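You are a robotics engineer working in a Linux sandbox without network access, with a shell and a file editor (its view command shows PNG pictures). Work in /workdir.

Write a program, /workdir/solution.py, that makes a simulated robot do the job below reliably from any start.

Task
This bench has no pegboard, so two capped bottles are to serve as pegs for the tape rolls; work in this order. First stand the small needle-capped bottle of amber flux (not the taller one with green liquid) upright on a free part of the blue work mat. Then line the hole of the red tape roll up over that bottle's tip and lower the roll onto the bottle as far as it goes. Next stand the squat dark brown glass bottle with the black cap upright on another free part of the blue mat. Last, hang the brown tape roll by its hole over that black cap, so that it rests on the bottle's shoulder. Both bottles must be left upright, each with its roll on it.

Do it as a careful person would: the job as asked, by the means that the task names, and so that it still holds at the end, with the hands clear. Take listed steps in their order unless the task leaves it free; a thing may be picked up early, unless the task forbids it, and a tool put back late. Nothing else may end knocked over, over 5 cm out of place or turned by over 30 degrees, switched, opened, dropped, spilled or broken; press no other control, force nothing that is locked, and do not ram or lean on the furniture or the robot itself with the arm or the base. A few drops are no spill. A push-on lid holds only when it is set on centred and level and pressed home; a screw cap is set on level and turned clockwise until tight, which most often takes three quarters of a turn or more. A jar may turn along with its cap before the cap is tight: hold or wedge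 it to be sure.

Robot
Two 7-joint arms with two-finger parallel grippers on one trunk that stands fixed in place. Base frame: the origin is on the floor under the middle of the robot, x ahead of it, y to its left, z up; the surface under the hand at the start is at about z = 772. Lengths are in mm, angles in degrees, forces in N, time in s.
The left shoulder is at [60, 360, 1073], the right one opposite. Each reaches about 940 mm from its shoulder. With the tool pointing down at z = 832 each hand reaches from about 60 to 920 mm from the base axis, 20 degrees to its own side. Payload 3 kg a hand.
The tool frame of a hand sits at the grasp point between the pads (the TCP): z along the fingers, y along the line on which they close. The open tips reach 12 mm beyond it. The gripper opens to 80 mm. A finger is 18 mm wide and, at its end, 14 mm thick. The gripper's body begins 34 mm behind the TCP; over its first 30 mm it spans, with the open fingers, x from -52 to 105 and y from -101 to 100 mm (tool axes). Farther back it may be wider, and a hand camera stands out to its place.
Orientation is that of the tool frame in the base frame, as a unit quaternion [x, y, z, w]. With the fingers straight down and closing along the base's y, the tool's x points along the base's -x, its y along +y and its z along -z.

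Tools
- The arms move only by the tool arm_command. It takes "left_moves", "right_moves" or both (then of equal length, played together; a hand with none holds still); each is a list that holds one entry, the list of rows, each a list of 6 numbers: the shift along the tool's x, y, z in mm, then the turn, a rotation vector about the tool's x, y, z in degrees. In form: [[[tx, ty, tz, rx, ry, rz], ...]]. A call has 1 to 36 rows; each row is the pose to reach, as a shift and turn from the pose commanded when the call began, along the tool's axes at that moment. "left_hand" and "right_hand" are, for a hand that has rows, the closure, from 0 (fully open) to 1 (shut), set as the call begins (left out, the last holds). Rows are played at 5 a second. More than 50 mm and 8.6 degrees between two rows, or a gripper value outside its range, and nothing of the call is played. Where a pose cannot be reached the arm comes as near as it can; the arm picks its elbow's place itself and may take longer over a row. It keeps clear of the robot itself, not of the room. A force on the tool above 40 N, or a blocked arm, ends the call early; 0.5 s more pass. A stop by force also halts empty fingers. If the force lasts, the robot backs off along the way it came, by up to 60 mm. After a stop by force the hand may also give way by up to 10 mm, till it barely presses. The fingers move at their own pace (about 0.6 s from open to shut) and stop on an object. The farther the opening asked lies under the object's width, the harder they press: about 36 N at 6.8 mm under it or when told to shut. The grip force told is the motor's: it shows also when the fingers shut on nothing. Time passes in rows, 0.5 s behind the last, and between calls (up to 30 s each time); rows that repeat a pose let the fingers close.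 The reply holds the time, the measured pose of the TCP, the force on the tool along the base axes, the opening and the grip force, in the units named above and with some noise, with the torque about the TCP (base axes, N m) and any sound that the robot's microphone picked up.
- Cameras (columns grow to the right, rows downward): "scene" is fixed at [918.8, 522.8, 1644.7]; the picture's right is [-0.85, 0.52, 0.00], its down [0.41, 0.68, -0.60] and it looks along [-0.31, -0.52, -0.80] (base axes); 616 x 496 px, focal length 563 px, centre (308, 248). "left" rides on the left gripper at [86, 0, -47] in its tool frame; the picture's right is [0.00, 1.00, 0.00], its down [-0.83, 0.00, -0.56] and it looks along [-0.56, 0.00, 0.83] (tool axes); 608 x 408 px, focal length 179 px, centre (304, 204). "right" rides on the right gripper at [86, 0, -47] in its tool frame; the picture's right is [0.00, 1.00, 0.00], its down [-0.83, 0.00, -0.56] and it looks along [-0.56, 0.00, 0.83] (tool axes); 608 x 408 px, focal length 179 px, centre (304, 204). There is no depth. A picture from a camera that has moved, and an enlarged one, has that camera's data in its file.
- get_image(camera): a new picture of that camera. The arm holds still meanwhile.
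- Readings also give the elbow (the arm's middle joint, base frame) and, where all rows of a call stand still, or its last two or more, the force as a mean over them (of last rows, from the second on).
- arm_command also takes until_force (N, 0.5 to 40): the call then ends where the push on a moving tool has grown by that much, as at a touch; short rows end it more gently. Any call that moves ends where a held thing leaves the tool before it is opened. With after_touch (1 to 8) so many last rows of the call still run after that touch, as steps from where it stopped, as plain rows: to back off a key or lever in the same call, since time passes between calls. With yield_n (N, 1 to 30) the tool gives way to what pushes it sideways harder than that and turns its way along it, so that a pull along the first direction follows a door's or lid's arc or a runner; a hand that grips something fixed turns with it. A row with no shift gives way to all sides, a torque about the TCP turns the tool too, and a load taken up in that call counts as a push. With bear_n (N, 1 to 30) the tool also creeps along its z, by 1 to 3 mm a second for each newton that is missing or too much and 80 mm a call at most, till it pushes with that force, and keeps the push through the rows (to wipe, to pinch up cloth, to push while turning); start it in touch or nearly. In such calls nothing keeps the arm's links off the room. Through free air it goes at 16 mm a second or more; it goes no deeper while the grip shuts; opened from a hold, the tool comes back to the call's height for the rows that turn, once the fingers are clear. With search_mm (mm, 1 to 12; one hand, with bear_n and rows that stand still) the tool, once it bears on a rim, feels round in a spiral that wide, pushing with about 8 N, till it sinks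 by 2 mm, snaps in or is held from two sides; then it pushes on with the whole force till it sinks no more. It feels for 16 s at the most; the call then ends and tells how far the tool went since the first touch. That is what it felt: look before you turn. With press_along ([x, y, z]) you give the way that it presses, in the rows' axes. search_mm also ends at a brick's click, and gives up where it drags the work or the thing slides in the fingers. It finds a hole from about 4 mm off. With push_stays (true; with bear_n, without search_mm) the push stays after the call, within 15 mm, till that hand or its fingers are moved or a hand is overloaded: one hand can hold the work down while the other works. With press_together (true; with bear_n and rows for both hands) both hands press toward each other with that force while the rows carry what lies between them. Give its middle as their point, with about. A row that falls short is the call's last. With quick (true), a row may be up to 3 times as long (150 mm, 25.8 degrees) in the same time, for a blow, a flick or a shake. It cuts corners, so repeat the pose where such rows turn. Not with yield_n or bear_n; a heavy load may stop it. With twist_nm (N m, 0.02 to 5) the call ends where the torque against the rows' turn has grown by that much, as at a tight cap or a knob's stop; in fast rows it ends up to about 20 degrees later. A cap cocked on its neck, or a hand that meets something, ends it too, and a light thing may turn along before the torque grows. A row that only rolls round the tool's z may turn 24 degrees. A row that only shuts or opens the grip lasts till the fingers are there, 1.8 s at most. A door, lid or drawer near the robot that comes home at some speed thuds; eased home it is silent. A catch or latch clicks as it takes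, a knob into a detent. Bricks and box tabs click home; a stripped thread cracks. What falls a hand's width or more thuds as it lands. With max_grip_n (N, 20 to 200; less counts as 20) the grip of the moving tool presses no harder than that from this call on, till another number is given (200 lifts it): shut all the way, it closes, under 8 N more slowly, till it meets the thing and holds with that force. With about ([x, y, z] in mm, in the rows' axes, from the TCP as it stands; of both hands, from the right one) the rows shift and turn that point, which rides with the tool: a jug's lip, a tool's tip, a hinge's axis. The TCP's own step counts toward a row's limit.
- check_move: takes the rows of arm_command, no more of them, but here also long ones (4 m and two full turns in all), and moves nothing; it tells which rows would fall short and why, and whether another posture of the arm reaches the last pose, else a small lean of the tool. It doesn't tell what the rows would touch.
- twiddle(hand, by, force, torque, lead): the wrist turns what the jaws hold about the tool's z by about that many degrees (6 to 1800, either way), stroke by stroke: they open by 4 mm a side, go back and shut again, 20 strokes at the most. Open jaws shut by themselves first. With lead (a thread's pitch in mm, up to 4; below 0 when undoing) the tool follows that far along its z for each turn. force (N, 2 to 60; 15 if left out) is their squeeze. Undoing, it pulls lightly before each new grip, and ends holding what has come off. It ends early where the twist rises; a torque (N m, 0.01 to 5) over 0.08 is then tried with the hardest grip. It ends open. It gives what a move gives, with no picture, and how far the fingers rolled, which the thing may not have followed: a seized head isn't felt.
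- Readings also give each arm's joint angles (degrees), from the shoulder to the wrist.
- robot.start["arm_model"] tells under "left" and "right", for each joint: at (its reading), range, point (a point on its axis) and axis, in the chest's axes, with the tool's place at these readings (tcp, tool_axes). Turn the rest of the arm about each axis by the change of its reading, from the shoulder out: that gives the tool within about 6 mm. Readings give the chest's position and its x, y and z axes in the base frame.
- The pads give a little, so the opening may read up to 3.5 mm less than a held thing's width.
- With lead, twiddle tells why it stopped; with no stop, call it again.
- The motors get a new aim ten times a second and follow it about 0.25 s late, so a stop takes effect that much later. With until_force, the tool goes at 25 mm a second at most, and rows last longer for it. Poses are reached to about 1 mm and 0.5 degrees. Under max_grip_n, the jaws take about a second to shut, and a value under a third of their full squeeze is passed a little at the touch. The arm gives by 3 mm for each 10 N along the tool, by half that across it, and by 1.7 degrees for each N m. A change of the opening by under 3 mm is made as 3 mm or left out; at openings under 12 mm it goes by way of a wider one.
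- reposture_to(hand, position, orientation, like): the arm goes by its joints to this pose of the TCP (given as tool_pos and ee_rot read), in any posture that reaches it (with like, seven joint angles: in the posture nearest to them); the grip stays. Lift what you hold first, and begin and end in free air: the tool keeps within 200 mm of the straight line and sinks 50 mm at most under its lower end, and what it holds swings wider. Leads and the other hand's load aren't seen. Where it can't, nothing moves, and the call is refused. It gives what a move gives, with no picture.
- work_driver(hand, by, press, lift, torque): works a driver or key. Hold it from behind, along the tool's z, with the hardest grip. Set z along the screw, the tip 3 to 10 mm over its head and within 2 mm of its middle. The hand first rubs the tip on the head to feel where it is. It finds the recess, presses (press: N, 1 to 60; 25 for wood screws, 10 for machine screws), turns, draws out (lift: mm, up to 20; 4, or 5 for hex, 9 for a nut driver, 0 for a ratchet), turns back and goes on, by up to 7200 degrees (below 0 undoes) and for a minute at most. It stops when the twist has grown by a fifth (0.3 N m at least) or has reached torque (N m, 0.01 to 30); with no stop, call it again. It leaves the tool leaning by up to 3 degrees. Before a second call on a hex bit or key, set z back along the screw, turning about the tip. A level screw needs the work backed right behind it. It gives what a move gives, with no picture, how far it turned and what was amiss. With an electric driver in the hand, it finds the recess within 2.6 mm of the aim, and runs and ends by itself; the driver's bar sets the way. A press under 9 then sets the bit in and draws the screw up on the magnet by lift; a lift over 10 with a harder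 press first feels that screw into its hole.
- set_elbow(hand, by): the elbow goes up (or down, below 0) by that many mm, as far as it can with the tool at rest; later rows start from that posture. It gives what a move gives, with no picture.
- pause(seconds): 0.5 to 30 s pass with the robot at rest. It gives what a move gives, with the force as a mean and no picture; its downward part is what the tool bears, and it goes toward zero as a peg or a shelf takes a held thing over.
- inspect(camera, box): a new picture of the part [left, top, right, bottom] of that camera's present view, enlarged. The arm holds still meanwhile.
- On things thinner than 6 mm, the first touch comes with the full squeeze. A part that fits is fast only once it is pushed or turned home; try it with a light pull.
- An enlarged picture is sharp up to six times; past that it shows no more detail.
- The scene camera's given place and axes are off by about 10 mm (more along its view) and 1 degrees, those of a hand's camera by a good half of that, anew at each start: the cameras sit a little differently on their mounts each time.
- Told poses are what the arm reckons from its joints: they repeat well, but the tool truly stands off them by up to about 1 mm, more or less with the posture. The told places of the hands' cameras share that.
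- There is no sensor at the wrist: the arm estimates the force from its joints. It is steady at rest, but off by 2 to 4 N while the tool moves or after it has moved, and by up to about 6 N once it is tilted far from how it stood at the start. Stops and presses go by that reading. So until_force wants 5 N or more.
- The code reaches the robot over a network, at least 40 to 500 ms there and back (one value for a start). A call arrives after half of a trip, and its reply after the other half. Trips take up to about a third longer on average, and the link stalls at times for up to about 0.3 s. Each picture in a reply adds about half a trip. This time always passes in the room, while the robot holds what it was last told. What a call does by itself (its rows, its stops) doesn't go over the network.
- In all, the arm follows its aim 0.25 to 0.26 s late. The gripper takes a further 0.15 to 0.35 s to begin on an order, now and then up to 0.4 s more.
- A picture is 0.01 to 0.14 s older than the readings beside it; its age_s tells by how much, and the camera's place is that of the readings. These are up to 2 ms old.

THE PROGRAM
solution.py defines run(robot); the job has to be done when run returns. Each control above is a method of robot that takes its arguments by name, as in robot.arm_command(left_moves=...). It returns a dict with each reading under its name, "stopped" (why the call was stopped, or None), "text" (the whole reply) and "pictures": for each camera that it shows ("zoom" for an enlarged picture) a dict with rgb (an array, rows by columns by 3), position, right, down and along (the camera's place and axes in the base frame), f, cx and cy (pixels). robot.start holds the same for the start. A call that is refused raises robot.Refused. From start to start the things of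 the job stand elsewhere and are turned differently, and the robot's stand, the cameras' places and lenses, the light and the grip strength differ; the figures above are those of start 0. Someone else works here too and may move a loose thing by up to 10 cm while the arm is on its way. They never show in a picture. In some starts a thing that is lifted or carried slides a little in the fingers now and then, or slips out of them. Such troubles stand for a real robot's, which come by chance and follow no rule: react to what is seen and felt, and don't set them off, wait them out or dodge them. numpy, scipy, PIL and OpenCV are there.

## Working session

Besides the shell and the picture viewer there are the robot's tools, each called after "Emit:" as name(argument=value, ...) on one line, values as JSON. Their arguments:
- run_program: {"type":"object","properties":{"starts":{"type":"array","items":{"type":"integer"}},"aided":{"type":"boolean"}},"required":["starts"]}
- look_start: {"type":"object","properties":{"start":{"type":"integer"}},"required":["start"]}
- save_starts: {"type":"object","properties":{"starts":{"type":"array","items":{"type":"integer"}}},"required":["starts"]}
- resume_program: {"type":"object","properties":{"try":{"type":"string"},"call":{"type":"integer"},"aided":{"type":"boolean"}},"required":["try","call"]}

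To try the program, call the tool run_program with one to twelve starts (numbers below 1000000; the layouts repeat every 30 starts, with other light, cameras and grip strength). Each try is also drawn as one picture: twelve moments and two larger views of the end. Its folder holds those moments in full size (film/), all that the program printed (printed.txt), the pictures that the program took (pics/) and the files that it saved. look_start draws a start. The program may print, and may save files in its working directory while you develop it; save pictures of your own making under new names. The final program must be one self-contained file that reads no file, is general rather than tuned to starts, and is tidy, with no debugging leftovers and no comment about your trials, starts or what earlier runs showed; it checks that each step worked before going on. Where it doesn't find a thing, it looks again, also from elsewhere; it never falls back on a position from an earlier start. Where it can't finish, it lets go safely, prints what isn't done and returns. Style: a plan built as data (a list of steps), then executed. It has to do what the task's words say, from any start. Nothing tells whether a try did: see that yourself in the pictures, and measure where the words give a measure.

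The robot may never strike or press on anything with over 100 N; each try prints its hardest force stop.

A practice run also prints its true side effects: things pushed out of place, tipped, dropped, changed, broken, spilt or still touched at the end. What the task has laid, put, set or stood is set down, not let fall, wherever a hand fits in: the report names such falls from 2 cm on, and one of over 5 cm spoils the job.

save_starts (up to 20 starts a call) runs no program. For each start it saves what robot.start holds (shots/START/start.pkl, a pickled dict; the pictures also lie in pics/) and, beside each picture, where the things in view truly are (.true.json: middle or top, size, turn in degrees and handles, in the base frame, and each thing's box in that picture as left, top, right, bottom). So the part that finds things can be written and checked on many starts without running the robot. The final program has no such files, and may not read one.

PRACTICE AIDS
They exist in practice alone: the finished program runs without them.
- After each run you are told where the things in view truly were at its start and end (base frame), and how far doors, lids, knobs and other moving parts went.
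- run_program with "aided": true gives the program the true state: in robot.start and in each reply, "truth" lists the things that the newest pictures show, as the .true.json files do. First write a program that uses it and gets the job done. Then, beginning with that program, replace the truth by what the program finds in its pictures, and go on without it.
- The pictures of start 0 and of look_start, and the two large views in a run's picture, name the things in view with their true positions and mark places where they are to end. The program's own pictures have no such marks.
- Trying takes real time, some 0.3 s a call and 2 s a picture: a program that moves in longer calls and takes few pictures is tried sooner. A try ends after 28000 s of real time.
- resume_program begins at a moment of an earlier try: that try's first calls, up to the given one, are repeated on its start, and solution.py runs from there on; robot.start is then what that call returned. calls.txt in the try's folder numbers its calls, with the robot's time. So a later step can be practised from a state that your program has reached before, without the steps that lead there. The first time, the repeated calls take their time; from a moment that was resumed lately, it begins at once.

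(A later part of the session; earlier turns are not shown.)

```bash
cd /workdir && cat p0_head.py && cat p1_vision.py
```

```text
"""Stands two bottles on the blue mat and hangs a tape roll on each.

Lengths are in mm and angles in degrees, in the base frame unless said otherwise.
"""
from dataclasses import dataclass, replace
from typing import NamedTuple

import cv2
import numpy as np
from scipy.optimize import least_squares
from scipy.spatial.transform import Rotation

UP = np.array([0.0, 0.0, 1.0])
BENCH_Z = 765.0


def unit(v):
    return v / np.linalg.norm(v, axis=-1, keepdims=True)


def level(heading):
    """The level unit vector with this heading."""
    return np.array([np.cos(np.radians(heading)), np.sin(np.radians(heading)), 0.0])


def slanted(tilt, heading):
    """The unit vector that is tilted from the vertical toward this heading."""
    return np.cos(np.radians(tilt)) * UP + np.sin(np.radians(tilt)) * level(heading)


def heading_of(v):
    return np.degrees(np.arctan2(v[1], v[0]))


def apart(a, b):
    """The level distance between two points."""
    return np.linalg.norm((a - b)[..., :2], axis=-1)


class Setback(Exception):
    """Something went wrong that another go may mend."""


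class Pose(NamedTuple):
    """The middle of a round thing and the direction of its axis, from foot to top."""
    centre: np.ndarray
    axis: np.ndarray

    @property
    def tilt(self):
        return np.degrees(np.arccos(np.clip(self.axis[2], -1, 1)))

    def tilt_toward(self, heading):
        return np.degrees(np.arctan2(self.axis @ level(heading), self.axis[2]))


# ---------------------------------------------------------------- the things

@dataclass(frozen=True)
class Thing:
    """A round thing: slices (height, radius, next height, next radius, colour) from its foot up.

    Colours are relative to white; None stands for a printed label. A roll has a core and a hole.
    """
    name: str
    slices: tuple
    middle: float
    core: float = 0.0
    hole: float = 0.0

    @property
    def radius(self):
        return max(max(s[1], s[3]) for s in self.slices)

    @property
    def height(self):
        return self.slices[-1][2]

    @property
    def safe_tilt(self):
        """The tilt from which it surely falls back onto its foot."""
        return 0.65 * np.degrees(np.arctan2(self.slices[0][1], self.middle))

    def above(self, height):
        """The part of it that shows over something this high."""
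        return replace(self, slices=tuple(s for s in self.slices if s[0] >= height))

    def below_middle(self, tilt):
        """How far its lowest point lies under its middle."""
        return self.middle * abs(np.cos(np.radians(tilt))) + self.radius * abs(np.sin(np.radians(tilt)))


WHITE, AMBER, CORE, BORE = (0.92, 0.95, 0.97), (0.78, 0.56, 0.42), (0.8, 0.84, 0.88), (0.33, 0.34, 0.35)
GLASS, GLOSS, BLACK = (0.22, 0.17, 0.16), (0.35, 0.26, 0.22), (0.21, 0.21, 0.22)
FLUX = Thing("flux bottle", middle=24.5, slices=(
    (1, 10.4, 17, 10.4, AMBER), (17, 11.1, 30, 11.1, None), (30, 10.4, 34, 9.6, AMBER),
    (34, 9.6, 40.3, 6, AMBER), (40.3, 8.8, 52.3, 8.8, WHITE), (52.3, 6.6, 57.5, 6, WHITE),
    (57.5, 6, 59.3, 2.9, WHITE), (59.3, 2.9, 64.5, 1.8, WHITE), (64.5, 0.5, 78, 0.5, None)))
TETHER_TOP, TETHER_REACH = 32.0, 15.5
PRIMER = Thing("brown bottle", middle=15, slices=(
    (0, 12.8, 2.7, 15.4, GLASS), (2.7, 15.4, 17.5, 15.4, GLASS), (17.5, 15.4, 21, 13.1, GLASS),
    (21, 13.1, 24.3, 7.8, GLOSS), (24.3, 8, 37, 8, BLACK)))
GREEN_BOTTLE = Thing("green bottle", middle=40, slices=(
    (0, 13, 30, 13, (0.46, 0.9, 0.64)), (30, 13, 64, 10, None), (64, 8.8, 76, 8.8, WHITE),
    (76, 6.6, 88, 2, WHITE), (88, 0.5, 101, 0.5, None)))
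RED_ROLL = Thing("red roll", middle=9, core=15.45, hole=13.35, slices=((0, 24.1, 18, 24.1, (0.77, 0.25, 0.23)),))
BROWN_ROLL = Thing("brown roll", middle=12, core=16.55, hole=14.45,
                   slices=((0, 23.9, 24, 23.9, (0.43, 0.37, 0.31)),))


# ---------------------------------------------------------------- pictures

class View:
    """A picture in colours relative to white, its camera, and which pixels the hand leaves clear."""

    def __init__(self, rgb, place, axes, focal, centre, clear):
        self.rgb, self.place, self.axes = rgb, place, axes
        self.focal, self.centre, self.clear = focal, centre, clear

    def project(self, points):
        v = (points - self.place) @ self.axes
        return self.centre + self.focal * v[..., :2] / np.maximum(v[..., 2:], 1)

    def pixels_per_mm(self, point):
        return self.focal / max((point - self.place) @ self.axes[:, 2], 1)

    def shrunk(self, factor):
        size = np.array(self.clear.shape[::-1]) // factor
        rgb, clear = (cv2.resize(a[:size[1] * factor, :size[0] * factor], size, interpolation=cv2.INTER_AREA)
                      for a in (self.rgb, self.clear))
        return View(rgb, self.place, self.axes, self.focal / factor, (self.centre + 0.5) / factor - 0.5, clear)


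def sample(image, pixels):
    """The image's values at these pixels, and zero outside it."""
    flat = pixels.reshape(-1, pixels.shape[-2], 2).astype(np.float32)
    return cv2.remap(image, flat, None, cv2.INTER_LINEAR).reshape(pixels.shape[:-1] + image.shape[2:])


def fill(image, polygon, value):
    cv2.fillConvexPoly(image, np.round(np.clip(polygon, -9999, 9999) * 16).astype(np.int32), value, shift=4)


def hull(pixels):
    return cv2.convexHull(pixels.astype(np.float32), returnPoints=False)[:, 0]


class Camera:
    """Turns the hand camera's pictures into views, correcting its mount and its colours."""

    def __init__(self):
        self.shift, self.turn, self.white = np.zeros(3), np.eye(3), np.full(3, 200.0)

    def view(self, picture, tcp, attitude, gap):
        told = Rotation.from_matrix(np.array([picture[k] for k in ("right", "down", "along")]).T).as_matrix()
        view = View((picture["rgb"] / self.white).astype(np.float32), picture["position"] + told @ self.shift,
                    told @ self.turn, picture["f"], np.array([picture["cx"], picture["cy"]]) - 0.5,
                    np.ones(picture["rgb"].shape[:2], np.float32))
        finger = np.array([(x, gap / 2 + y, z) for x in (-11, 11)
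                           for y, z in ((0, 12), (15, 12), (0, -45), (32, -45))])
        palm = np.array([(x, y, z) for x, z in ((-52, -35), (20, -35), (20, -90)) for y in (-400, 400)])
        for part in (finger, finger * [1, -1, 1], palm):
            pixels = view.project(tcp + part @ attitude.T)
            fill(view.clear, pixels[hull(pixels)], 0)
        return view

    def calibrate(self, views):
        """Finds the mount that makes the rays to matching features meet, and the colour of white."""
        sift = cv2.SIFT_create(contrastThreshold=0.02, enable_precise_upscale=True)
        rays, marks = [], []
        for view in views:
            grey = np.clip(view.rgb.mean(2) * 200, 0, 255).astype(np.uint8)
            points, mark = sift.detectAndCompute(grey, cv2.erode(view.clear, np.ones((21, 21))).astype(np.uint8))
            rays.append([(*(p.pt - view.centre) / view.focal, 1) for p in points])
            marks.append(mark)
        pairs = [(i, j, rays[i][a.queryIdx], rays[j][a.trainIdx]) for i in range(len(views)) for j in range(i)
                 for a, b in cv2.BFMatcher().knnMatch(marks[i], marks[j], k=2) if a.distance < 0.75 * b.distance]
        first, second, ray1, ray2 = map(np.array, zip(*pairs))
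        axes, places = np.array([v.axes for v in views]), np.array([v.place for v in views])

        def misses(mount):
            turned = axes @ Rotation.from_rotvec(mount[3:], degrees=True).as_matrix()
            moved = places + axes @ mount[:3]
            a, b = np.einsum("nij,nj->ni", turned[first], ray1), np.einsum("nij,nj->ni", turned[second], ray2)
            base = moved[first] - moved[second]
            slopes = np.c_[np.einsum("nij,ni->nj", turned[first], np.cross(base, b))[:, :2],
                           np.einsum("nij,ni->nj", turned[second], np.cross(base, a))[:, :2]]
            return views[0].focal * (a * np.cross(base, b)).sum(1) / np.linalg.norm(slopes, axis=1)

        mount = np.zeros(6)
        for scale in (3, 1, 0.4):
            mount = least_squares(misses, mount, loss="cauchy", f_scale=scale).x
        self.shift, self.turn = mount[:3], Rotation.from_rotvec(mount[3:], degrees=True).as_matrix()
        colours = np.concatenate([v.rgb[v.clear > 0] for v in views])
        self.white = self.white * np.median(colours[colours.min(1) > np.percentile(colours.min(1), 93)], axis=0)


# ---------------------------------------------------------------- matching a thing to pictures

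CIRCLE = np.array([level(a)[:2] for a in range(0, 360, 6)])
QUARTER_TURN = np.array([[0, -1], [1, 0]])
VIVID = 2.5 * np.eye(3) - 0.5


class Face(NamedTuple):
    outline: np.ndarray
    colour: tuple
    light: float
    seen_through_last: bool = False


def faces(thing, pose, view):
    """The thing's faces from far to near, as convex outlines in space."""
    sight = view.place - pose.centre
    eye = sight @ pose.axis + thing.middle
    toward = unit(sight - (sight @ pose.axis) * pose.axis + 1e-6)
    ring = CIRCLE @ np.array([toward, np.cross(pose.axis, toward)])

    def rim(height, radius):
        return pose.centre + (height - thing.middle) * pose.axis + radius * ring

    found = []
    for h0, r0, h1, r1, colour in sorted(thing.slices, key=lambda s: -abs(s[0] + s[2] - 2 * eye)):
        side = np.r_[rim(h0, r0), rim(h1, r1)]
        light = 0.65 + 0.35 * unit((h1 - h0) * toward + (r0 - r1) * pose.axis)[2]
        found.append(Face(side[hull(view.project(side))], colour, light))
        if not h0 < eye < h1:
            near, radius, far, sign = (h1, r1, h0, 1) if eye >= h1 else (h0, r0, h1, -1)
            light = 0.65 + 0.35 * sign * pose.axis[2]
            found.append(Face(rim(near, radius), colour, light))
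            if thing.hole:
                found += [Face(rim(near, thing.core), CORE, light), Face(rim(near, thing.hole), BORE, 1),
                          Face(rim(far, thing.hole), None, 1, True)]
    return found


def draw(found, view, zoom, margin):
    """Paints each face's number. Returns that drawing and the view's pixel at its corner."""
    outlines = [view.project(face.outline) for face in found]
    low = np.floor(np.concatenate(outlines).min(0)).astype(int) - margin
    size = np.ceil(np.concatenate(outlines).max(0)).astype(int) + margin + 1 - low
    drawing = np.zeros(np.minimum(size[::-1], 1500) * zoom, np.uint8)
    for number, (outline, face) in enumerate(zip(outlines, found), 1):
        layer = drawing.copy() if face.seen_through_last else drawing
        fill(layer, (outline - low + 0.5) * zoom - 0.5, number)
        if face.seen_through_last:
            drawing = np.where(drawing == number - 1, layer, drawing)
    return drawing, low


def likeness(thing, pose, view, offsets):
    """How much of the picture's variation the thing explains (0 to 1) at each offset from the pose.

    Its colours may differ somewhat from the expected ones, and its surroundings may have any one colour.
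    """
    score = np.zeros(len(offsets))
    scale, spots = view.pixels_per_mm(pose.centre), view.project(pose.centre + offsets)
    shown = sample(view.clear, spots) > 0.5
    if scale > view.focal / 45 or not shown.any():
        return score
    found = faces(thing, pose, view)
    border = max(2, round(3 * scale))
    drawing, low = draw(found, view, 3, border)
    colours = list({face.colour for face in found} - {None})
    shares = [[1] + [0] * len(colours) + [0]]
    shares += [[0] + [face.light * (face.colour == c) for c in colours] + [face.colour is None] for face in found]
    shares = cv2.resize(np.float32(shares)[drawing], None, fx=1 / 3, fy=1 / 3, interpolation=cv2.INTER_AREA)
    disc = cv2.getStructuringElement(cv2.MORPH_ELLIPSE, (2 * border + 1,) * 2)
    used = (cv2.dilate(1 - shares[..., 0], disc) > 0.5) & (shares[..., -1] < 0.2)
    used &= np.cumsum(used).reshape(used.shape) % (1 + used.sum() // 6000) == 0
    if used.sum() < 20:
        return score
    shares = cv2.GaussianBlur(shares, (3, 3), 0.6)[used][:, :-1]

    pixels = (spots[shown] + low - view.project(pose.centre)).astype(np.float32)[:, None]
    pixels = pixels + np.argwhere(used)[:, ::-1].astype(np.float32)
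    clear, rgb = sample(view.clear, pixels), cv2.transform(sample(view.rgb, pixels), VIVID)
    seen, count = rgb * clear[..., None], clear.sum(1) + 1e-3
    squares = np.einsum("snc,snc->s", seen, rgb)
    variation = squares - (seen.sum(1) ** 2).sum(1) / count

    stiffness = np.r_[0, (shares[:, 1:] ** 2).sum(0)] + 1e-3
    gram = clear @ (shares[:, :, None] * shares[:, None]).reshape(len(shares), -1)
    inverse = np.linalg.inv(gram.reshape(len(clear), len(stiffness), -1) + np.diag(stiffness))
    rest, measured = np.inf, shares.T @ seen
    for gain in (0.6, 0.75, 0.9, 1.05, 1.2):
        expected = gain * np.array([(0, 0, 0)] + colours) @ VIVID
        pull = measured + stiffness[:, None] * expected
        rest = np.minimum(rest, squares + stiffness @ (expected ** 2).sum(1) - (pull * (inverse @ pull)).sum((1, 2)))
    score[shown] = np.maximum(1 - rest / variation.clip(1e-3), 0) * np.minimum(1, count / len(shares) / 0.8) ** 2
    return score


def scan(thing, view, guesses, offsets):
    """For each guessed pose, the offset at which the view is most like it: (likeness, pose), best first."""
    view = view.shrunk(max(1, round(view.pixels_per_mm(guesses[len(guesses) // 2].centre))))
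    scores = [likeness(thing, guess, view, offsets) for guess in guesses]
    return sorted(((score.max(), Pose(guess.centre + offsets[score.argmax()], guess.axis))
                   for score, guess in zip(scores, guesses)), key=lambda entry: -entry[0])


def grid(reach, step):
    """Level offsets that fill a square."""
    line = np.arange(-(reach // step), reach // step + 1) * step
    return np.array([(x, y, 0.0) for x in line for y in line])


def edges(thing, pose, view):
    """Points on the thing's plain edges, their normals in the picture and the colours on both sides (or NaN)."""
    found = faces(thing, pose, view)
    width = max(2.5, 0.7 * view.pixels_per_mm(pose.centre))
    drawing, low = draw(found, view, 1, int(width) + 2)
    shades = np.array([(np.nan,) * 3] + [np.multiply(f.colour or (np.nan,) * 3, f.light) for f in found])
    result = []
    for number, face in enumerate(found, 1):
        closed = np.r_[face.outline, face.outline[:1]]
        way = np.r_[0, np.cumsum(np.linalg.norm(np.diff(closed, axis=0), axis=1))]
        points, ahead = (np.array([np.interp(np.arange(0, way[-1]) + d, way, c, period=way[-1]) for c in closed.T]).T
                         for d in (0, 0.2))
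        pixels = view.project(points)
        normals = unit((view.project(ahead) - pixels) @ QUARTER_TURN + 1e-9)
        normals *= np.sign(((pixels - pixels.mean(0)) * normals).sum(1))[:, None]
        deep, inner, outer, beyond = (
            drawing[tuple(np.clip(np.round(pixels + d * normals - low)[:, ::-1], 0, np.array(drawing.shape) - 1)
                          .astype(int).T)] for d in (-width, -1.5, 1.5, width))
        alike = np.abs(shades - shades[number]).max(1) < 0.3 * shades[number].max()
        plain = (inner == number) & (outer < number) & ((deep == number) | alike[deep])
        plain &= ~(np.abs(shades[beyond] / shades[number] - 1).max(1) < 0.15)
        result.append((points[plain], normals[plain], np.stack([shades[inner], shades[beyond]], 1)[plain]))
    return [np.concatenate(part) for part in zip(*result)]


def edge_offsets(view, pixels, normals, sides, reach):
    """How far along each normal the picture's nearest edge of that kind lies, and its strength (0 to 1)."""
    steps, pitch = np.linspace(-reach - 3, reach + 3, 41, retstep=True)
    line = pixels[:, None] + steps[:, None] * normals[:, None]
    profile = sum(sample(view.rgb, line + d * (normals @ QUARTER_TURN)[:, None]) for d in (-1.5, 0, 1.5)) / 3
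    sides = np.where(np.isnan(sides), np.stack([profile[:, :4].mean(1), profile[:, -4:].mean(1)], 1), sides)
    change = unit(np.diff(np.sqrt(sides + 0.02), axis=1) + 1e-6)
    slope = (np.gradient(np.sqrt(profile + 0.02), pitch, axis=1) * change).sum(2)
    slope = np.maximum(cv2.GaussianBlur(slope, (0, 1), 1 / pitch), 0)
    peaks = (slope[:, 1:-1] > slope[:, :-2]) & (slope[:, 1:-1] >= slope[:, 2:])
    best = (peaks * slope[:, 1:-1] * np.exp(-(steps[1:-1] / reach) ** 2)).argmax(1) + 1
    before, top, after = (slope[np.arange(len(best)), best + d] for d in (-1, 0, 1))
    offset = steps[best] + pitch * np.clip((after - before) / (4 * top - 2 * (before + after) + 1e-9), -1, 1)
    return offset, peaks.any(1) * sample(view.clear, line).min(1) * top ** 2 / (top ** 2 + 0.012 ** 2)


def refine(thing, pose, view, spread, frame):
    """Moves the pose till the thing's edges lie on the picture's edges. Returns it and the share that do.

    spread: by how much its shift and turn along the frame's axes may be off.
    """
    prior, guess = np.kron(np.eye(2), frame.T) / np.r_[spread[:3], np.radians(spread[3:])][:, None], pose
    for reach in (2.5, 2.5, 1.5, 1.5, 1, 1, 0.6, 0.6, 0.4, 0.4):
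        scale = view.pixels_per_mm(pose.centre)
        points, normals, sides = edges(thing, pose, view)
        shown = sample(view.clear, view.project(points)) > 0.99 if len(points) else []
        if np.sum(shown) < 40:
            return pose, 0.0
        points, normals, pixels = points[shown], normals[shown], view.project(points[shown])
        offsets, strengths = edge_offsets(view, pixels, normals, sides[shown], max(reach * scale, 1.5))
        slopes = np.array([((view.project(points + e / 100) - pixels) * normals).sum(1) * 100 for e in np.eye(3)]).T
        rows = np.r_[prior, np.c_[slopes, np.cross(points - pose.centre, slopes)] / scale]
        misses = np.r_[prior @ np.r_[guess.centre - pose.centre, np.cross(pose.axis, guess.axis)], offsets / scale]
        weights = np.r_[np.ones(6), 4 * strengths / (1 + (2.5 * offsets / scale / reach) ** 2)]
        step = np.linalg.solve(rows.T * weights @ rows, rows.T * weights @ misses)
        pose = Pose(pose.centre + step[:3], Rotation.from_rotvec(step[3:]).apply(pose.axis))
    return pose, np.mean(strengths * (np.abs(offsets) < max(0.4 * scale, 1)))


def is_blue(rgb):
    red, green, blue = np.moveaxis(rgb, -1, 0)
    return (red < 0.55 * blue) & (green > 0.6 * blue) & (green < 1.05 * blue) & (blue > 0.4)


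def tether_direction(pose, view):
    """The way from the flux bottle's axis to the cover on its tether, which shows white against the mat."""
    ways = np.array([level(a) for a in range(0, 360, 2)])
    rings = pose.centre + (TETHER_TOP - FLUX.middle) * UP + np.multiply.outer((13.0, 13.8, 14.6), ways)
    whiteness = sample(view.rgb, view.project(rings))[..., 0].mean(0)
    whiteness = sum(np.roll(whiteness, k) for k in range(-3, 4))
    return ways[whiteness.argmax()]


# ---------------------------------------------------------------- the bench

class Bench:
    """A plan of the bench in cells: where the mat is bare, and where other things lie about."""
    CELL, CLUTTER_HEIGHT, SPACING, RIDGED_RIM = 4, 45, 2.5, 25

    def __init__(self, views):
        self.cells = (grid(440, self.CELL) + [600, 0, BENCH_Z]).reshape(221, 221, 3)
        pixels = [view.project(self.cells) for view in views]
        weights = np.array([sample(v.clear, p) / np.linalg.norm(self.cells - v.place, axis=2) ** 4
                            for v, p in zip(views, pixels)])[..., None]
        rgb = (np.array([sample(v.rgb, p) for v, p in zip(views, pixels)]) * weights).sum(0) / (weights.sum(0) + 1e-20)
        self.bare = is_blue(rgb)
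        ratio = (rgb + 0.01) / np.median(rgb[~self.bare & (self.cells[..., 0] < 600) & (rgb.sum(2) > 0)], axis=0)
        table = (ratio.max(2) < 1.25 * ratio.min(2)) & (np.abs(np.log(ratio.mean(2))) < 0.5)
        self.clutter = cv2.morphologyEx(np.uint8(~self.bare & ~table), cv2.MORPH_OPEN, np.ones((4, 4)))
        count, labels = cv2.connectedComponents(cv2.morphologyEx(np.uint8(self.bare), cv2.MORPH_OPEN, np.ones((3, 3))))
        sizes = np.bincount(labels.ravel())[1:]
        self.mat = np.zeros(labels.shape, np.uint8)
        if count > 1:
            cv2.fillConvexPoly(self.mat, cv2.convexHull(cv2.findNonZero(np.uint8(labels == 1 + sizes.argmax()))), 1)

    def index(self, points):
        cell = np.round((points - self.cells[0, 0])[..., :2] / self.CELL).astype(int)
        return tuple(np.moveaxis(np.clip(cell, 0, len(self.cells) - 1), -1, 0))

    def on_mat(self, pose, radius):
        return self.mat[self.index(pose.centre + radius * np.c_[CIRCLE, np.zeros(len(CIRCLE))])].all()

    def heights(self, poses):
        """How high things reach in each cell, with these things among them."""
        heights = BENCH_Z - 20 + (self.CLUTTER_HEIGHT + 20.0) * self.clutter
        for thing, pose in poses.items():
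            for height in np.arange(0, thing.height + 1, 4.0):
                point = pose.centre + (height - thing.middle) * pose.axis
                top = point[2] + 4 + thing.radius * np.sin(np.radians(pose.tilt))
                heights = np.maximum(heights, top * (apart(self.cells, point) < thing.radius + 8))
        return heights

    def free_spot(self, poses, shoulder, leave_room):
        """A roomy bare spot in easy reach, toward the mat's flat middle; the far one of two if another follows."""
        bare, inside = (cv2.distanceTransform(np.uint8(a), cv2.DIST_L2, 5) * self.CELL for a in (self.bare, self.mat))
        room = np.minimum(bare, inside - self.RIDGED_RIM)
        for pose in poses.values():
            room = np.minimum(room, apart(self.cells, pose.centre) / self.SPACING)
        usable = (room > 25) & (apart(self.cells, shoulder) < 840)
        if not usable.any():
            raise Setback("no free part of the mat is to be seen")
        spots, room = self.cells[usable], np.minimum(room[usable], 50)
        reach = apart(spots, shoulder)
        effort = 0.02 * reach + 0.08 * apart(spots, spots.mean(0))
        if not leave_room:
            return spots[(room - effort).argmax()]
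        pairs = np.minimum(np.minimum.outer(room, room), apart(spots[:, None], spots) / self.SPACING)
        pair = list(np.unravel_index((pairs - np.add.outer(effort, effort)).argmax(), pairs.shape))
        return spots[pair][reach[pair].argmax()]
```

```bash
cd /workdir && cat p2_motion.py && cat dbg.py
```

```text
# ---------------------------------------------------------------- the arm

def attitude(heading, lean):
    """The tool's axes with the fingers down, its camera's side toward the heading and raised by the lean."""
    return Rotation.from_euler("ZY", (heading, -lean), degrees=True).as_matrix() * [1, -1, -1]


def hand_points(opening):
    """Points on those sides of the fingers, the gripper and the wrist that can come lowest, in the tool's axes."""
    fingers = [(x, side * (opening / 2 + y), z) for x in (-9, 9) for side in (-1, 1)
               for y, z in ((0, 12), (7, 12), (14, 12), (0, -10), (20, -10))]
    body = [(x, y, z) for y in range(-100, 101, 10) for x, z in [(x, -34) for x in range(-52, 53, 8)] + [(-52, -64)]]
    camera = [(x, y, -34) for x in range(57, 106, 8) for y in range(-30, 31, 10)]
    wrist = [(*(55 * way), z) for way in CIRCLE[::4] for z in range(-80, -240, -20)]
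    return np.array(fingers + body + camera + wrist, float)


def depth_below_tcp(lean):
    return -(hand_points(0) @ attitude(0, lean)[2]).min()


class Arm:
    """One arm, moved by the place of its TCP, its heading and its lean. It shuns poses that it has failed to reach."""
    SHUNNED, STRAIGHTEST_ELBOW, HUB = 200, 14, (560, 0, 1010)

    def __init__(self, robot, side):
        self.robot, self.side, self.reply = robot, side, robot.start
        model, chest = robot.start["arm_model"][side], np.array(robot.start["chest axes"]).T
        origin = np.array(robot.start["chest position"])
        self.home, self.limits = np.array(model["at"]), np.array(model["range"])
        self.pivots, self.pins = model["point"] @ chest.T + origin, unit(model["axis"] @ chest.T)
        self.home_tcp, self.home_axes = chest @ model["tcp"] + origin, chest @ np.array(model["tool_axes"]).T
        self.heading, self.failed = -180.0, []
        self.take_reading()

    @property
    def gap(self):
        return self.reply[self.side + "_finger_gap"]

    def measured(self):
        return (np.array(self.reply[self.side + "_tool_pos"]),
                Rotation.from_quat(self.reply[self.side + "_ee_rot"]).as_matrix())

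    def take_reading(self):
        """Goes on from where the tool is, rather than from where it was sent."""
        self.position, self.axes = self.measured()
        self.heading += (heading_of(self.axes[:, 1]) + 90 - self.heading + 180) % 360 - 180
        self.lean = np.degrees(np.arctan2(self.axes[2, 0], -self.axes[2, 2]))

    def bearing(self, position):
        return heading_of(position - self.pivots[0])

    def joints_for(self, position, heading, lean):
        """The joint angles that reach this pose with the elbow up, or None."""
        bearing, goal, free = self.bearing(position), attitude(heading, lean), [0, 1, 3, 4, 5, 6]
        joints = np.array([bearing, 45, 0, 100, 0, 35, bearing - heading - 180])
        for _ in range(40):
            turn, shift, pivots, pins = np.eye(3), np.zeros(3), [], []
            turns = Rotation.from_rotvec(self.pins * np.radians(joints - self.home)[:, None]).as_matrix()
            for own, pivot, pin in zip(turns, self.pivots, self.pins):
                pivots.append(turn @ pivot + shift)
                pins.append(turn @ pin)
                shift, turn = shift + turn @ (pivot - own @ pivot), turn @ own
            tcp = turn @ self.home_tcp + shift
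            miss = np.r_[position - tcp, 200 * Rotation.from_matrix(goal @ (turn @ self.home_axes).T).as_rotvec()]
            if miss @ miss < 0.5:
                return joints
            slopes = np.c_[np.cross(pins, tcp - pivots), 200 * np.array(pins)].T[:, free]
            step = np.degrees(np.linalg.solve(slopes.T @ slopes + 20 * np.eye(6), slopes.T @ miss))
            joints[free] += step * min(1, 20 / np.abs(step).max())
            joints[3] = max(joints[3], self.STRAIGHTEST_ELBOW)
        return None

    def room_beside_other_arm(self, position, heading, lean):
        """How far the arm, seen from above as a line from shoulder to wrist, stays from the other shoulder."""
        wrist = position - np.linalg.norm(self.home_tcp - self.pivots[5]) * attitude(heading, lean)[:, 2]
        return apart(np.linspace(self.pivots[0], wrist, 30), self.pivots[0] * [1, -1, 1]).min()

    def strain(self, position, heading, lean):
        """How near this pose takes the arm to its limits or to the other arm: 0 if easy, inf if beyond them."""
        room = self.room_beside_other_arm(position, heading, lean)
        joints = self.joints_for(position, heading, lean) if room > 175 else None
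        if joints is None:
            return np.inf
        margin = min((joints - self.limits[:, 0]).min(), (self.limits[:, 1] - joints).min())
        excess = np.maximum([20 - min(margin, joints[3] - 24), 25 - joints[5], abs(joints[4]) - 60, 220 - room], 0)
        failures = sum(np.linalg.norm(position - p) < 25 and abs(heading - h) < 25 and abs(lean - a) < 4.5
                       for p, h, a in self.failed)
        return excess @ [1, 0.3, 0.3, 0.3] + self.SHUNNED * failures if margin > 3 and failures < 2 else np.inf

    def reaches(self, position, heading, lean):
        return self.strain(position, heading, lean) < self.SHUNNED

    def order(self, control, **arguments):
        try:
            self.reply = control(**arguments)
        except self.robot.Refused as refusal:
            raise Setback(f"a move was refused: {refusal}") from refusal

    def go(self, position, heading=None, lean=None, step=40, rest=1, opening=None, **options):
        """Moves in a straight line, `step` mm a row. Returns whether a move with until_force met something."""
        start = np.r_[self.position, self.heading, self.lean]
        end = np.r_[position, self.heading if heading is None else heading, self.lean if lean is None else lean]
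        way, turn = (end - start)[:3], np.abs(end - start)[3:].sum()
        count = int(np.ceil(max(np.linalg.norm(way) / step, turn / min(step, 7.5), 1)))
        path = list(np.linspace(start, end, count + 1)[1:]) + [end] * rest
        if opening is not None:
            options[self.side + "_hand"] = 1 - opening / 80
        for first in range(0, len(path), 20):
            part = path[first:first + 20]
            turns = Rotation.from_matrix([self.axes.T @ attitude(*pose[3:]) for pose in part]).as_rotvec(degrees=True)
            rows = np.c_[(np.array(part)[:, :3] - self.position) @ self.axes, turns].tolist()
            self.order(self.robot.arm_command, **{self.side + "_moves": [rows]}, **options)
            stopped, reached, pose = self.reply["stopped"], self.measured()[0], part[-1]
            short, guarded = not stopped and np.abs(reached - pose[:3]).max() > 4, "until_force" in options
            if stopped and guarded and "changed by as much" in stopped:
                pose = start + (end - start) * np.clip((reached - start[:3]) @ way / max(way @ way, 0.01), 0, 1)
            elif stopped or short and not guarded:
                self.take_reading()
                self.failed += [(end[:3], *end[3:])] * bool(short)
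                raise Setback(stopped or "the arm fell short of a pose")
            self.position, (self.heading, self.lean), self.axes = pose[:3], pose[3:], attitude(*pose[3:])
            if short:
                self.go(reached)
            if stopped or short:
                return True
        return False

    def swing(self, position, heading, lean):
        """Goes to a pose in free air with the elbow up: by the joints, or else by turning high over the bench."""
        joints = self.joints_for(position, heading, lean)
        if joints is None:
            raise Setback("a pose is out of reach")
        try:
            self.order(self.robot.reposture_to, hand=self.side, position=position.tolist(), like=joints.tolist(),
                       orientation=Rotation.from_matrix(attitude(heading, lean)).as_quat().tolist())
        except Setback:
            self.go(self.HUB, lean=10)
            self.go(self.HUB, heading)
            self.go(np.r_[position[:2], max(position[2], self.HUB[2] - 60)], lean=lean)
            self.go(position)
        self.heading = heading
        self.take_reading()
        if self.reply["stopped"]:
            raise Setback(self.reply["stopped"])




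# ======== debugging (not part of the final program)
import pickle, time, traceback
NOW=[None]; DROP=[]; LOG=[]; TRUTH={}; TXT=open('dbg.txt','w')
NM={'flux bottle':'flux bottle','double sided tape roll':'red roll','primer bottle':'brown bottle','heat tape roll':'brown roll'}
np.set_printoptions(precision=1,suppress=True,linewidth=200)
def NOTE(kind,me,*a):
    arm=me.arm; t=arm.reply['time_s']
    if kind=='fit':
        th,pose,sup,sc=a; T=TRUTH.get(th.name)
        s=f"fit {th.name} {pose.centre} tilt {pose.tilt:.1f} sup {sup:.2f} like {sc:.2f}"+(f" err {pose.centre-T['centre']} ttilt {T['tilt']}" if T else '')
        LOG[-1].setdefault('fits',[]).append((th.name,tuple(pose),sup,sc))
    else: s=kind+' '+' '.join(map(str,a))
    print(f"{t:.0f} [{len(LOG)-1}] h{arm.heading:.0f} l{arm.lean:.0f} {s}",file=TXT,flush=True)
    if kind=='step': NOW[0]=a[0].thing.name
    if kind=='thread': print(a[0],round(a[1][2]),end=', ')
    if kind=='down': print(f"{t:.0f}",s)
class Spy:
    def __init__(s,r): s.r=r; s.start=r.start; s.Refused=r.Refused; s.gap=80; s.shut=False
    def __getattr__(s,n):
        def f(**k):
            rows=k.get('right_moves',[[]])[0]
            if DROP and DROP[0][0]==NOW[0] and s.gap<55 and s.shut and rows and np.linalg.norm(rows[-1][:3])>90:
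                _,frac,tip=DROP.pop(0); i=int(frac*(len(rows)-1))
                if i: s.r.arm_command(right_moves=[rows[:i]])
                if tip: s.r.arm_command(right_moves=[[[0,0,0,0,tip*j/8,0] for j in range(1,9)]])
                s.r.arm_command(right_moves=[[[0]*6]*4],right_hand=1-(s.gap+14)/80)
                o=dict(s.r.arm_command(right_moves=[[[0]*6]*5],right_hand=1)); o['stopped']='stopped: TEST DROP, the held thing left the tool'
            else:
                try: o=getattr(s.r,n)(**k)
                except s.Refused as e: print('REFUSED',n,e,file=TXT,flush=True); raise
            s.gap=o.get('right_finger_gap',s.gap); s.shut=k.get('right_hand',s.shut)==1
            for t in o.get('truth') or []:
                if t['name'] in NM: TRUTH[NM[t['name']]]=t
            if n not in('inspect','get_image'): print(f"   {n} t{o['time_s']} {o['right_tool_pos']} gap {o['right_finger_gap']} F {o['right_wrist_force']} q {np.round(o['right_joint angles']).astype(int)} {(o['stopped'] or '')[:200]} {o.get('sound') or ''}",file=TXT,flush=True)
            return o
        return f
_pic=Eyes.picture
def _picture(self,*a):
    v=_pic(self,*a); LOG.append(dict(shot=self.shot,cam=dict(self.camera.__dict__),truth=dict(TRUTH),t=self.arm.reply['time_s'])); return v
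Eyes.picture=_picture
_run=run
def run(robot):
    t=time.time()
    import os,json
    if os.path.exists('/workdir/drops.json'):
        for n,d in json.load(open('/workdir/drops.json')).items():
            st=pickle.load(open(f'/workdir/shots/{n}/start.pkl','rb'))
            if np.allclose(st['pictures']['scene']['position'],robot.start['pictures']['scene']['position'],atol=0.2): DROP[:]=d
    try: _run(Spy(robot))
    except Exception: print(traceback.format_exc()[-900:])
    finally:
        pickle.dump(LOG,open('log.pkl','wb')); print('pics',len(LOG),'real',round(time.time()-t),[(k[:7],v['centre'],v['tilt']) for k,v in TRUTH.items()])
```

```bash
cd /workdir && sed -n 1,320p p3_job.py
```

```text
# ---------------------------------------------------------------- the plan

@dataclass(frozen=True)
class Step:
    """Stand a bottle on the mat, or hang a roll on a peg so that its underside is `rest` above the peg's foot.

    A roll that stops more than `slack` above that has caught on something.
    The thing is gripped `grip` above its foot, where it is `width` wide, with a force of `squeeze`.
    The fingers lean by `lean` and stay `behind` its axis, which keeps the gripper's body off the bottles' tips.
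    """
    thing: Thing
    grip: float
    width: float
    squeeze: float
    lean: float
    behind: float = 0.0
    peg: Thing = None
    rest: float = 0.0
    slack: float = 0.0

    def __str__(self):
        if self.peg:
            return f"hang the {self.thing.name} on the {self.peg.name}"
        return f"stand the {self.thing.name} on the mat"


PLAN = [
    Step(FLUX, grip=51, width=17.6, squeeze=20, lean=45, behind=3),
    Step(RED_ROLL, grip=17, width=48, squeeze=35, lean=40, behind=3, peg=FLUX, rest=0, slack=28),
    Step(PRIMER, grip=17, width=31, squeeze=30, lean=15),
    Step(BROWN_ROLL, grip=19, width=48, squeeze=35, lean=20, peg=PRIMER, rest=20, slack=5),
]
PARKED = (400, 520, 1150)
LOOKOUTS = [((480, -60, 1050), -70, 25), ((560, 0, 1020), -20, 35), ((600, 120, 1000), 30, 45),
            ((560, 60, 950), 10, 15), ((450, 80, 1000), -30, 35)]
TRAVEL_Z = BENCH_Z + 180
TOUCH_FORCE, BUMP_FORCE = 5, 10
UPRIGHT_WITHIN = 6
SLANTS = [slanted(tilt, heading) for tilt in (9, 18) for heading in range(0, 360, 540 // tilt)]
LYING_LEANS, LYING_GRIP = (-24, -15, 0, 15, 30, 35, 40, 45), 13
THREADING_TRIES = [(twist, shift) for twists, shift in (((0, 10, -10, 5, -5, 15), 0), ((-12, -2, 8), 0.5),
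                                                        ((13, 3, -7), -0.4)) for twist in twists]
GOES_PER_STEP, GOES_FOR_A_GOOD_SEAT = 7, 4


# ---------------------------------------------------------------- finding things

class Eyes:
    """Looks through the working hand's camera and keeps what is known of the things' poses."""

    def __init__(self, robot, arm):
        self.robot, self.arm, self.camera = robot, arm, Camera()
        self.poses, self.lost, self.floor = {}, set(), BENCH_Z
        self.shot = self.view = self.bench = None

    def picture(self, point=None, size=0):
        """The whole view, or an enlarged one that shows `size` mm around the point."""
        if point is None:
            reply = self.robot.get_image(camera=self.arm.side)
        else:
            whole, (tcp, axes) = self.robot.start["pictures"][self.arm.side], self.arm.measured()
            frame = np.array(whole["rgb"].shape[1::-1])
            in_tool = Rotation.from_quat(self.robot.start[self.arm.side + "_ee_rot"]).as_matrix().T
            view = self.camera.view(whole, tcp, axes, self.arm.gap)
            view.place = tcp + axes @ in_tool @ (view.place - self.robot.start[self.arm.side + "_tool_pos"])
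            view.axes = axes @ in_tool @ view.axes
            half = frame * np.clip(size * view.pixels_per_mm(point) / frame[1], 1 / 12, 1 / 2)
            middle = np.clip(view.project(point), half, frame - half)
            box = np.r_[middle - half, middle + half].astype(int).tolist()
            reply = self.robot.inspect(camera=self.arm.side, box=box)
        self.shot = (next(iter(reply["pictures"].values())), *self.arm.measured(), self.arm.gap)
        self.view = self.camera.view(*self.shot)
        return self.view

    def survey(self):
        """Looks over the bench from several places: calibrates the camera, maps the bench, guesses at the things."""
        shots = []
        for position, heading, lean in LOOKOUTS:
            self.arm.go(position, heading, lean)
            self.picture()
            shots.append(self.shot)
        self.camera.calibrate([self.camera.view(*shot) for shot in shots])
        views = [self.camera.view(*shot) for shot in shots]
        self.bench = Bench(views)
        for thing in [step.thing for step in PLAN] + [GREEN_BOTTLE]:
            seen = [self.candidates(thing, view, self.bench.cells.mean((0, 1)), 400, tilt=0) for view in views]
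            agreed = [(sum(max([s ** 4 for s, p in found if apart(p.centre, pose.centre) < 15], default=0)
                           for found in seen) + score ** 4, pose) for score, pose in sum(seen, [])]
            self.poses[thing] = max(agreed, key=lambda entry: entry[0])[1]
            NOTE('survey', self, thing.name, self.poses[thing].centre)
            self.bench.clutter[apart(self.bench.cells, self.poses[thing].centre) < 50] = 0

    def candidates(self, thing, view, middle, reach, tilt):
        """The likeliest poses of the thing at this tilt within reach of a point: (likeness, pose)."""
        axes = [slanted(tilt, heading) for heading in range(0, 360, 15 if tilt else 360)]
        middle = np.r_[middle[:2], self.floor + thing.below_middle(tilt)]
        rough = scan(thing, view, [Pose(middle + o, a) for o in grid(reach, 44) for a in axes], grid(20, 4))[:8]
        fine = sorted((scan(thing, view, [pose], grid(4, 1.3))[0] for _, pose in rough), key=lambda entry: -entry[0])
        return [(score, pose) for i, (score, pose) in enumerate(fine)
                if all(apart(pose.centre, other.centre) > 15 for _, other in fine[:i])]

    def fit(self, thing, guesses, offsets, spread, frame=np.eye(3)):
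        """Fits the thing to the newest view, from the best of the guesses. None if it isn't there."""
        fits = []
        for _, pose in scan(thing, self.view, guesses, offsets)[:3]:
            pose, support = refine(thing, pose, self.view, spread, frame)
            score = scan(thing, self.view, [pose], np.zeros((1, 3)))[0][0]
            fits.append((support + score / 2, pose))
            NOTE('fit', self, thing, pose, support, score)
        merit, pose = max(fits, key=lambda entry: entry[0])
        return pose if merit > 0.75 else None

    def examine(self, thing, guess, settled=True, hidden=0):
        """Looks closely for the thing at a guessed pose, and notes its pose if it is there.

        settled: if it was about upright, it is taken to stand flat. hidden: up to what height something covers it.
        """
        self.picture(guess.centre, np.hypot(thing.height * 0.6, thing.radius) + 14)
        if guess.tilt > 25:
            guesses = [Pose(guess.centre, slanted(guess.tilt + more, heading_of(guess.axis) + turn))
                       for turn in (-10, 0, 10) for more in (-12, 0, 12)]
            pose = self.fit(thing, guesses, grid(9, 1.5), (20, 20, 3, 10, 10, 10))
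        else:
            flat = settled and guess.tilt < UPRIGHT_WITHIN
            axes = [UP] if flat else [guess.axis] + SLANTS * bool(thing.hole)
            spread = (20, 20, 2 if hidden else 6) + (0.1 if flat else 10,) * 3
            guesses = [Pose(guess.centre, axis) for axis in axes]
            pose = self.fit(thing.above(hidden), guesses, grid(12, 1), spread)
        if not pose or pose.centre[2] - thing.below_middle(pose.tilt) < self.floor - 12:
            return False
        self.poses[thing] = pose
        self.lost.discard(thing)
        return True

    def glance(self, thing, reach=140, settled=True, hidden=0):
        """Looks for the thing from where the hand is: where it was last, then upright, lying or leaning nearby."""
        last = self.poses[thing]
        if self.examine(thing, last, settled, hidden):
            return True
        wide = self.picture()
        for tilt in (0, 90, 50):
            for score, guess in self.candidates(thing, wide, last.centre, reach if tilt != 50 else 90, tilt)[:3]:
                if score > 0.35 and self.examine(thing, guess, False, hidden):
                    return True
        return False

    def is_bare(self, spot, thing, held):
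        """Looks past the thing, held at this pose, at the mat around a spot, and notes what is bare there."""
        view, near = self.picture(spot, 40), apart(self.bench.cells, spot) < 22
        for face in faces(thing, held, view):
            fill(view.clear, view.project(face.outline), 0)
        pixels = view.project(self.bench.cells[near])
        shown = sample(cv2.erode(view.clear, np.ones((25, 25))), pixels) > 0.5
        self.bench.bare[near] = np.where(shown, is_blue(sample(view.rgb, pixels)), self.bench.bare[near])
        NOTE('bare', self, self.bench.bare[near].mean(), shown.mean())
        return self.bench.bare[near].mean() > 0.85

    def in_hand(self, thing, expected):
        """The held thing's pose in the tool's axes: as expected, unless it is seen to have slid or turned."""
        tcp, axes = self.arm.measured()
        centre, axis = tcp + axes @ expected.centre, axes @ expected.axis
        self.picture((centre + tcp) / 2, np.hypot(thing.height * 0.4, thing.radius) + 12)
        offsets = np.array([axes @ (x, y, 0) for x in range(-10, 11) for y in (-1.5, 0, 1.5)])
        for turns, drops in (([0], [0]), (range(-36, 37, 12), range(-5, 11, 5))):
            guesses = [Pose(tcp + turn.apply(centre - tcp) - drop * UP, turn.apply(axis))
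                       for turn in Rotation.from_rotvec(np.outer(turns, axes[:, 1]), degrees=True) for drop in drops]
            pose = self.fit(thing, guesses, offsets, (8, 2, 8, 4, 15, 4), axes)
            if pose:
                return Pose((pose.centre - tcp) @ axes, pose.axis @ axes)
        return expected


# ---------------------------------------------------------------- doing the steps

def hover_for(position, heading, lean):
    """Where the hand begins its way along its fingers to this pose."""
    along = attitude(heading, lean)[:, 2]
    return position - along * min(150 / -along[2], 180)


class Job:
    """Does the steps with the right hand. `held` is the pose of what it holds, in the tool's axes."""

    def __init__(self, robot):
        self.arm = Arm(robot, "right")
        self.eyes = Eyes(robot, self.arm)
        self.poses, self.held, self.stood = self.eyes.poses, None, set()
        self.goes, self.overshoot = dict.fromkeys(PLAN, 0), {step: np.zeros(3) for step in PLAN}

    # ---- getting about

    def ground(self, *ignored):
        return self.eyes.bench.heights({t: p for t, p in self.poses.items() if t not in ignored})

    def overlap(self, ground, points):
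        return np.maximum(ground[self.eyes.bench.index(points)] - points[..., 2], 0)

    def cost(self, ground, position, heading, lean, opening):
        """How awkward a pose is for the arm, and how far the hand would reach into other things there."""
        hand = position + hand_points(opening) @ attitude(heading, lean).T
        return (self.arm.strain(position, heading, lean) + 5 * np.sqrt(self.overlap(ground, hand).sum())
                + 0.08 * abs(self.arm.bearing(position) - 50 - heading))

    def headings(self, position):
        return self.arm.bearing(position) - np.arange(-15, 301, 15)

    def rise(self):
        """Goes up to the height at which the hand travels; an empty hand first draws back along its fingers."""
        if self.arm.position[2] < TRAVEL_Z - 60 and not self.held:
            self.arm.go(self.arm.position - 45 * self.arm.axes[:, 2], step=15, rest=0)
        if self.arm.position[2] < TRAVEL_Z - 40:
            above, heading, lean = np.r_[self.arm.position[:2], TRAVEL_Z], self.arm.heading, self.arm.lean
            back = above - 30 * level(heading)
            draws_back = lean > 30 and not self.held and self.arm.reaches(back, heading, lean)
            self.arm.go(back if draws_back else above, step=25)

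    def find(self, thing, **options):
        """Looks for the thing from here, then from around its last place, then all over the bench."""
        if self.eyes.glance(thing, **options):
            return
        self.eyes.lost.add(thing)
        last = self.poses[thing].centre
        around = [(np.r_[(last - distance * level(heading))[:2], TRAVEL_Z], heading, 30)
                  for distance, heading in zip((200, 110, 110), self.arm.bearing(last) - [45, 0, 120])]
        for reach, lookouts in ((140, around), (400, LOOKOUTS)):
            for position, heading, lean in lookouts:
                if self.arm.reaches(np.array(position), heading, lean):
                    self.rise()
                    self.arm.swing(np.array(position), heading, lean)
                    if self.eyes.glance(thing, reach, **options):
                        return
        raise Setback(f"the {thing.name} is nowhere to be seen")

    # ---- taking hold

    def ways_to_take(self, step):
        """The ways to take the thing as it stands or lies: (drawback, height of the grip on it, heading, lean).

        A tilted or lying thing is taken in line with its axis, so that a change of lean rights it.
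        """
        pose = self.poses[step.thing]
        headings = self.headings(pose.centre)
        if pose.tilt < 45:
            return [(3 * more + 4 * abs(pose.tilt_toward(heading + 90)), step.grip, heading,
                     step.lean + more - pose.tilt_toward(heading)) for heading in headings for more in (0, 10, 20)]
        ways, utmost = [], headings[0] + 45
        for end, handiest in ((0, LYING_LEANS[0]), (180, 65)):
            along = utmost - (utmost - heading_of(pose.axis) - end) % 360
            ways += [(abs(lean - handiest) + abs(turn) + abs(grip - step.grip), grip, along + turn, lean)
                     for turn in range(-40, 41, 10) for lean in LYING_LEANS for grip in (step.grip, LYING_GRIP)]
        return ways

    def grasp_for(self, step, opening):
        """The easiest free pose of the hand that takes the thing: (TCP, heading, lean)."""
        thing, pose, ground = step.thing, self.poses[step.thing], self.ground(step.thing, step.peg)
        floor, least, grasp = pose.centre[2] - thing.below_middle(pose.tilt), np.inf, None
        for cost, grip, heading, lean in sorted(self.ways_to_take(step)):
            position = pose.centre + (grip - thing.middle) * pose.axis - step.behind * level(heading)
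            position[2] = max(position[2], floor + depth_below_tcp(lean) + 2)
            if cost < least:
                cost += self.cost(ground, position, heading, lean, opening)
            if cost < least:
                cost += self.arm.strain(hover_for(position, heading, lean), heading, lean)
            if cost < least:
                least, grasp = cost, (position, heading, lean)
        NOTE('grasp', self, least, grasp)
        if grasp is None:
            raise Setback(f"the {thing.name} is out of reach")
        return grasp

    def stays(self, thing):
        """Whether a new look finds the thing where it was."""
        before = self.poses[thing]
        return self.eyes.examine(thing, before) and apart(self.poses[thing].centre, before.centre) < 3.5

    def close_in(self, step):
        """Brings the open fingers around the thing in stages. False if it is not where it was."""
        thing, planned, opening = step.thing, self.poses[step.thing], min(2 * step.width + 7, 80)
        position, heading, lean = self.grasp_for(step, opening)
        along = attitude(heading, lean)[:, 2]
        self.rise()
        self.arm.swing(hover_for(position, heading, lean), heading, lean)
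        self.find(thing)
        if apart(self.poses[thing].centre, planned.centre) > 15 or self.poses[thing].axis @ planned.axis < 0.95:
            return False
        self.arm.go(position + self.poses[thing].centre - planned.centre - 60 * along, heading, lean, opening=opening)
        if not self.stays(thing):
            return False
        goal = position + self.poses[thing].centre - planned.centre
        if self.arm.go(goal, step=15, until_force=BUMP_FORCE):
            self.arm.go(self.arm.position - along)
        if np.linalg.norm(self.arm.position - goal) > 9:
            self.arm.failed.append((goal, heading, lean))
            return False
        return planned.tilt > 45 or self.stays(thing)

    def pick(self, step):
        if not any(self.close_in(step) for _ in range(4)):
            raise Setback(f"the fingers did not get around the {step.thing.name}")
        (tcp, axes), pose = self.arm.measured(), self.poses[step.thing]
        self.stood.discard(step.thing)
        self.arm.go(self.arm.position, rest=6, opening=0, max_grip_n=step.squeeze)
        if abs(self.arm.gap - step.width) > 6:
            self.arm.failed.append((tcp, self.arm.heading, self.arm.lean))
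            raise Setback(f"the fingers missed the {step.thing.name}")
        self.held = Pose((pose.centre - tcp) @ axes * [1, 0, 1], unit(pose.axis @ axes * [1, 0, 1]))

    # ---- carrying

    def upright_lean(self):
        """The lean at which the held thing is upright."""
        return np.degrees(np.arctan2(self.held.axis[0], -self.held.axis[2]))

    def tcp_for(self, centre, heading, lean):
        return centre - attitude(heading, lean) @ self.held.centre

    def held_centre(self):
        tcp, axes = self.arm.measured()
        return tcp + axes @ self.held.centre
```

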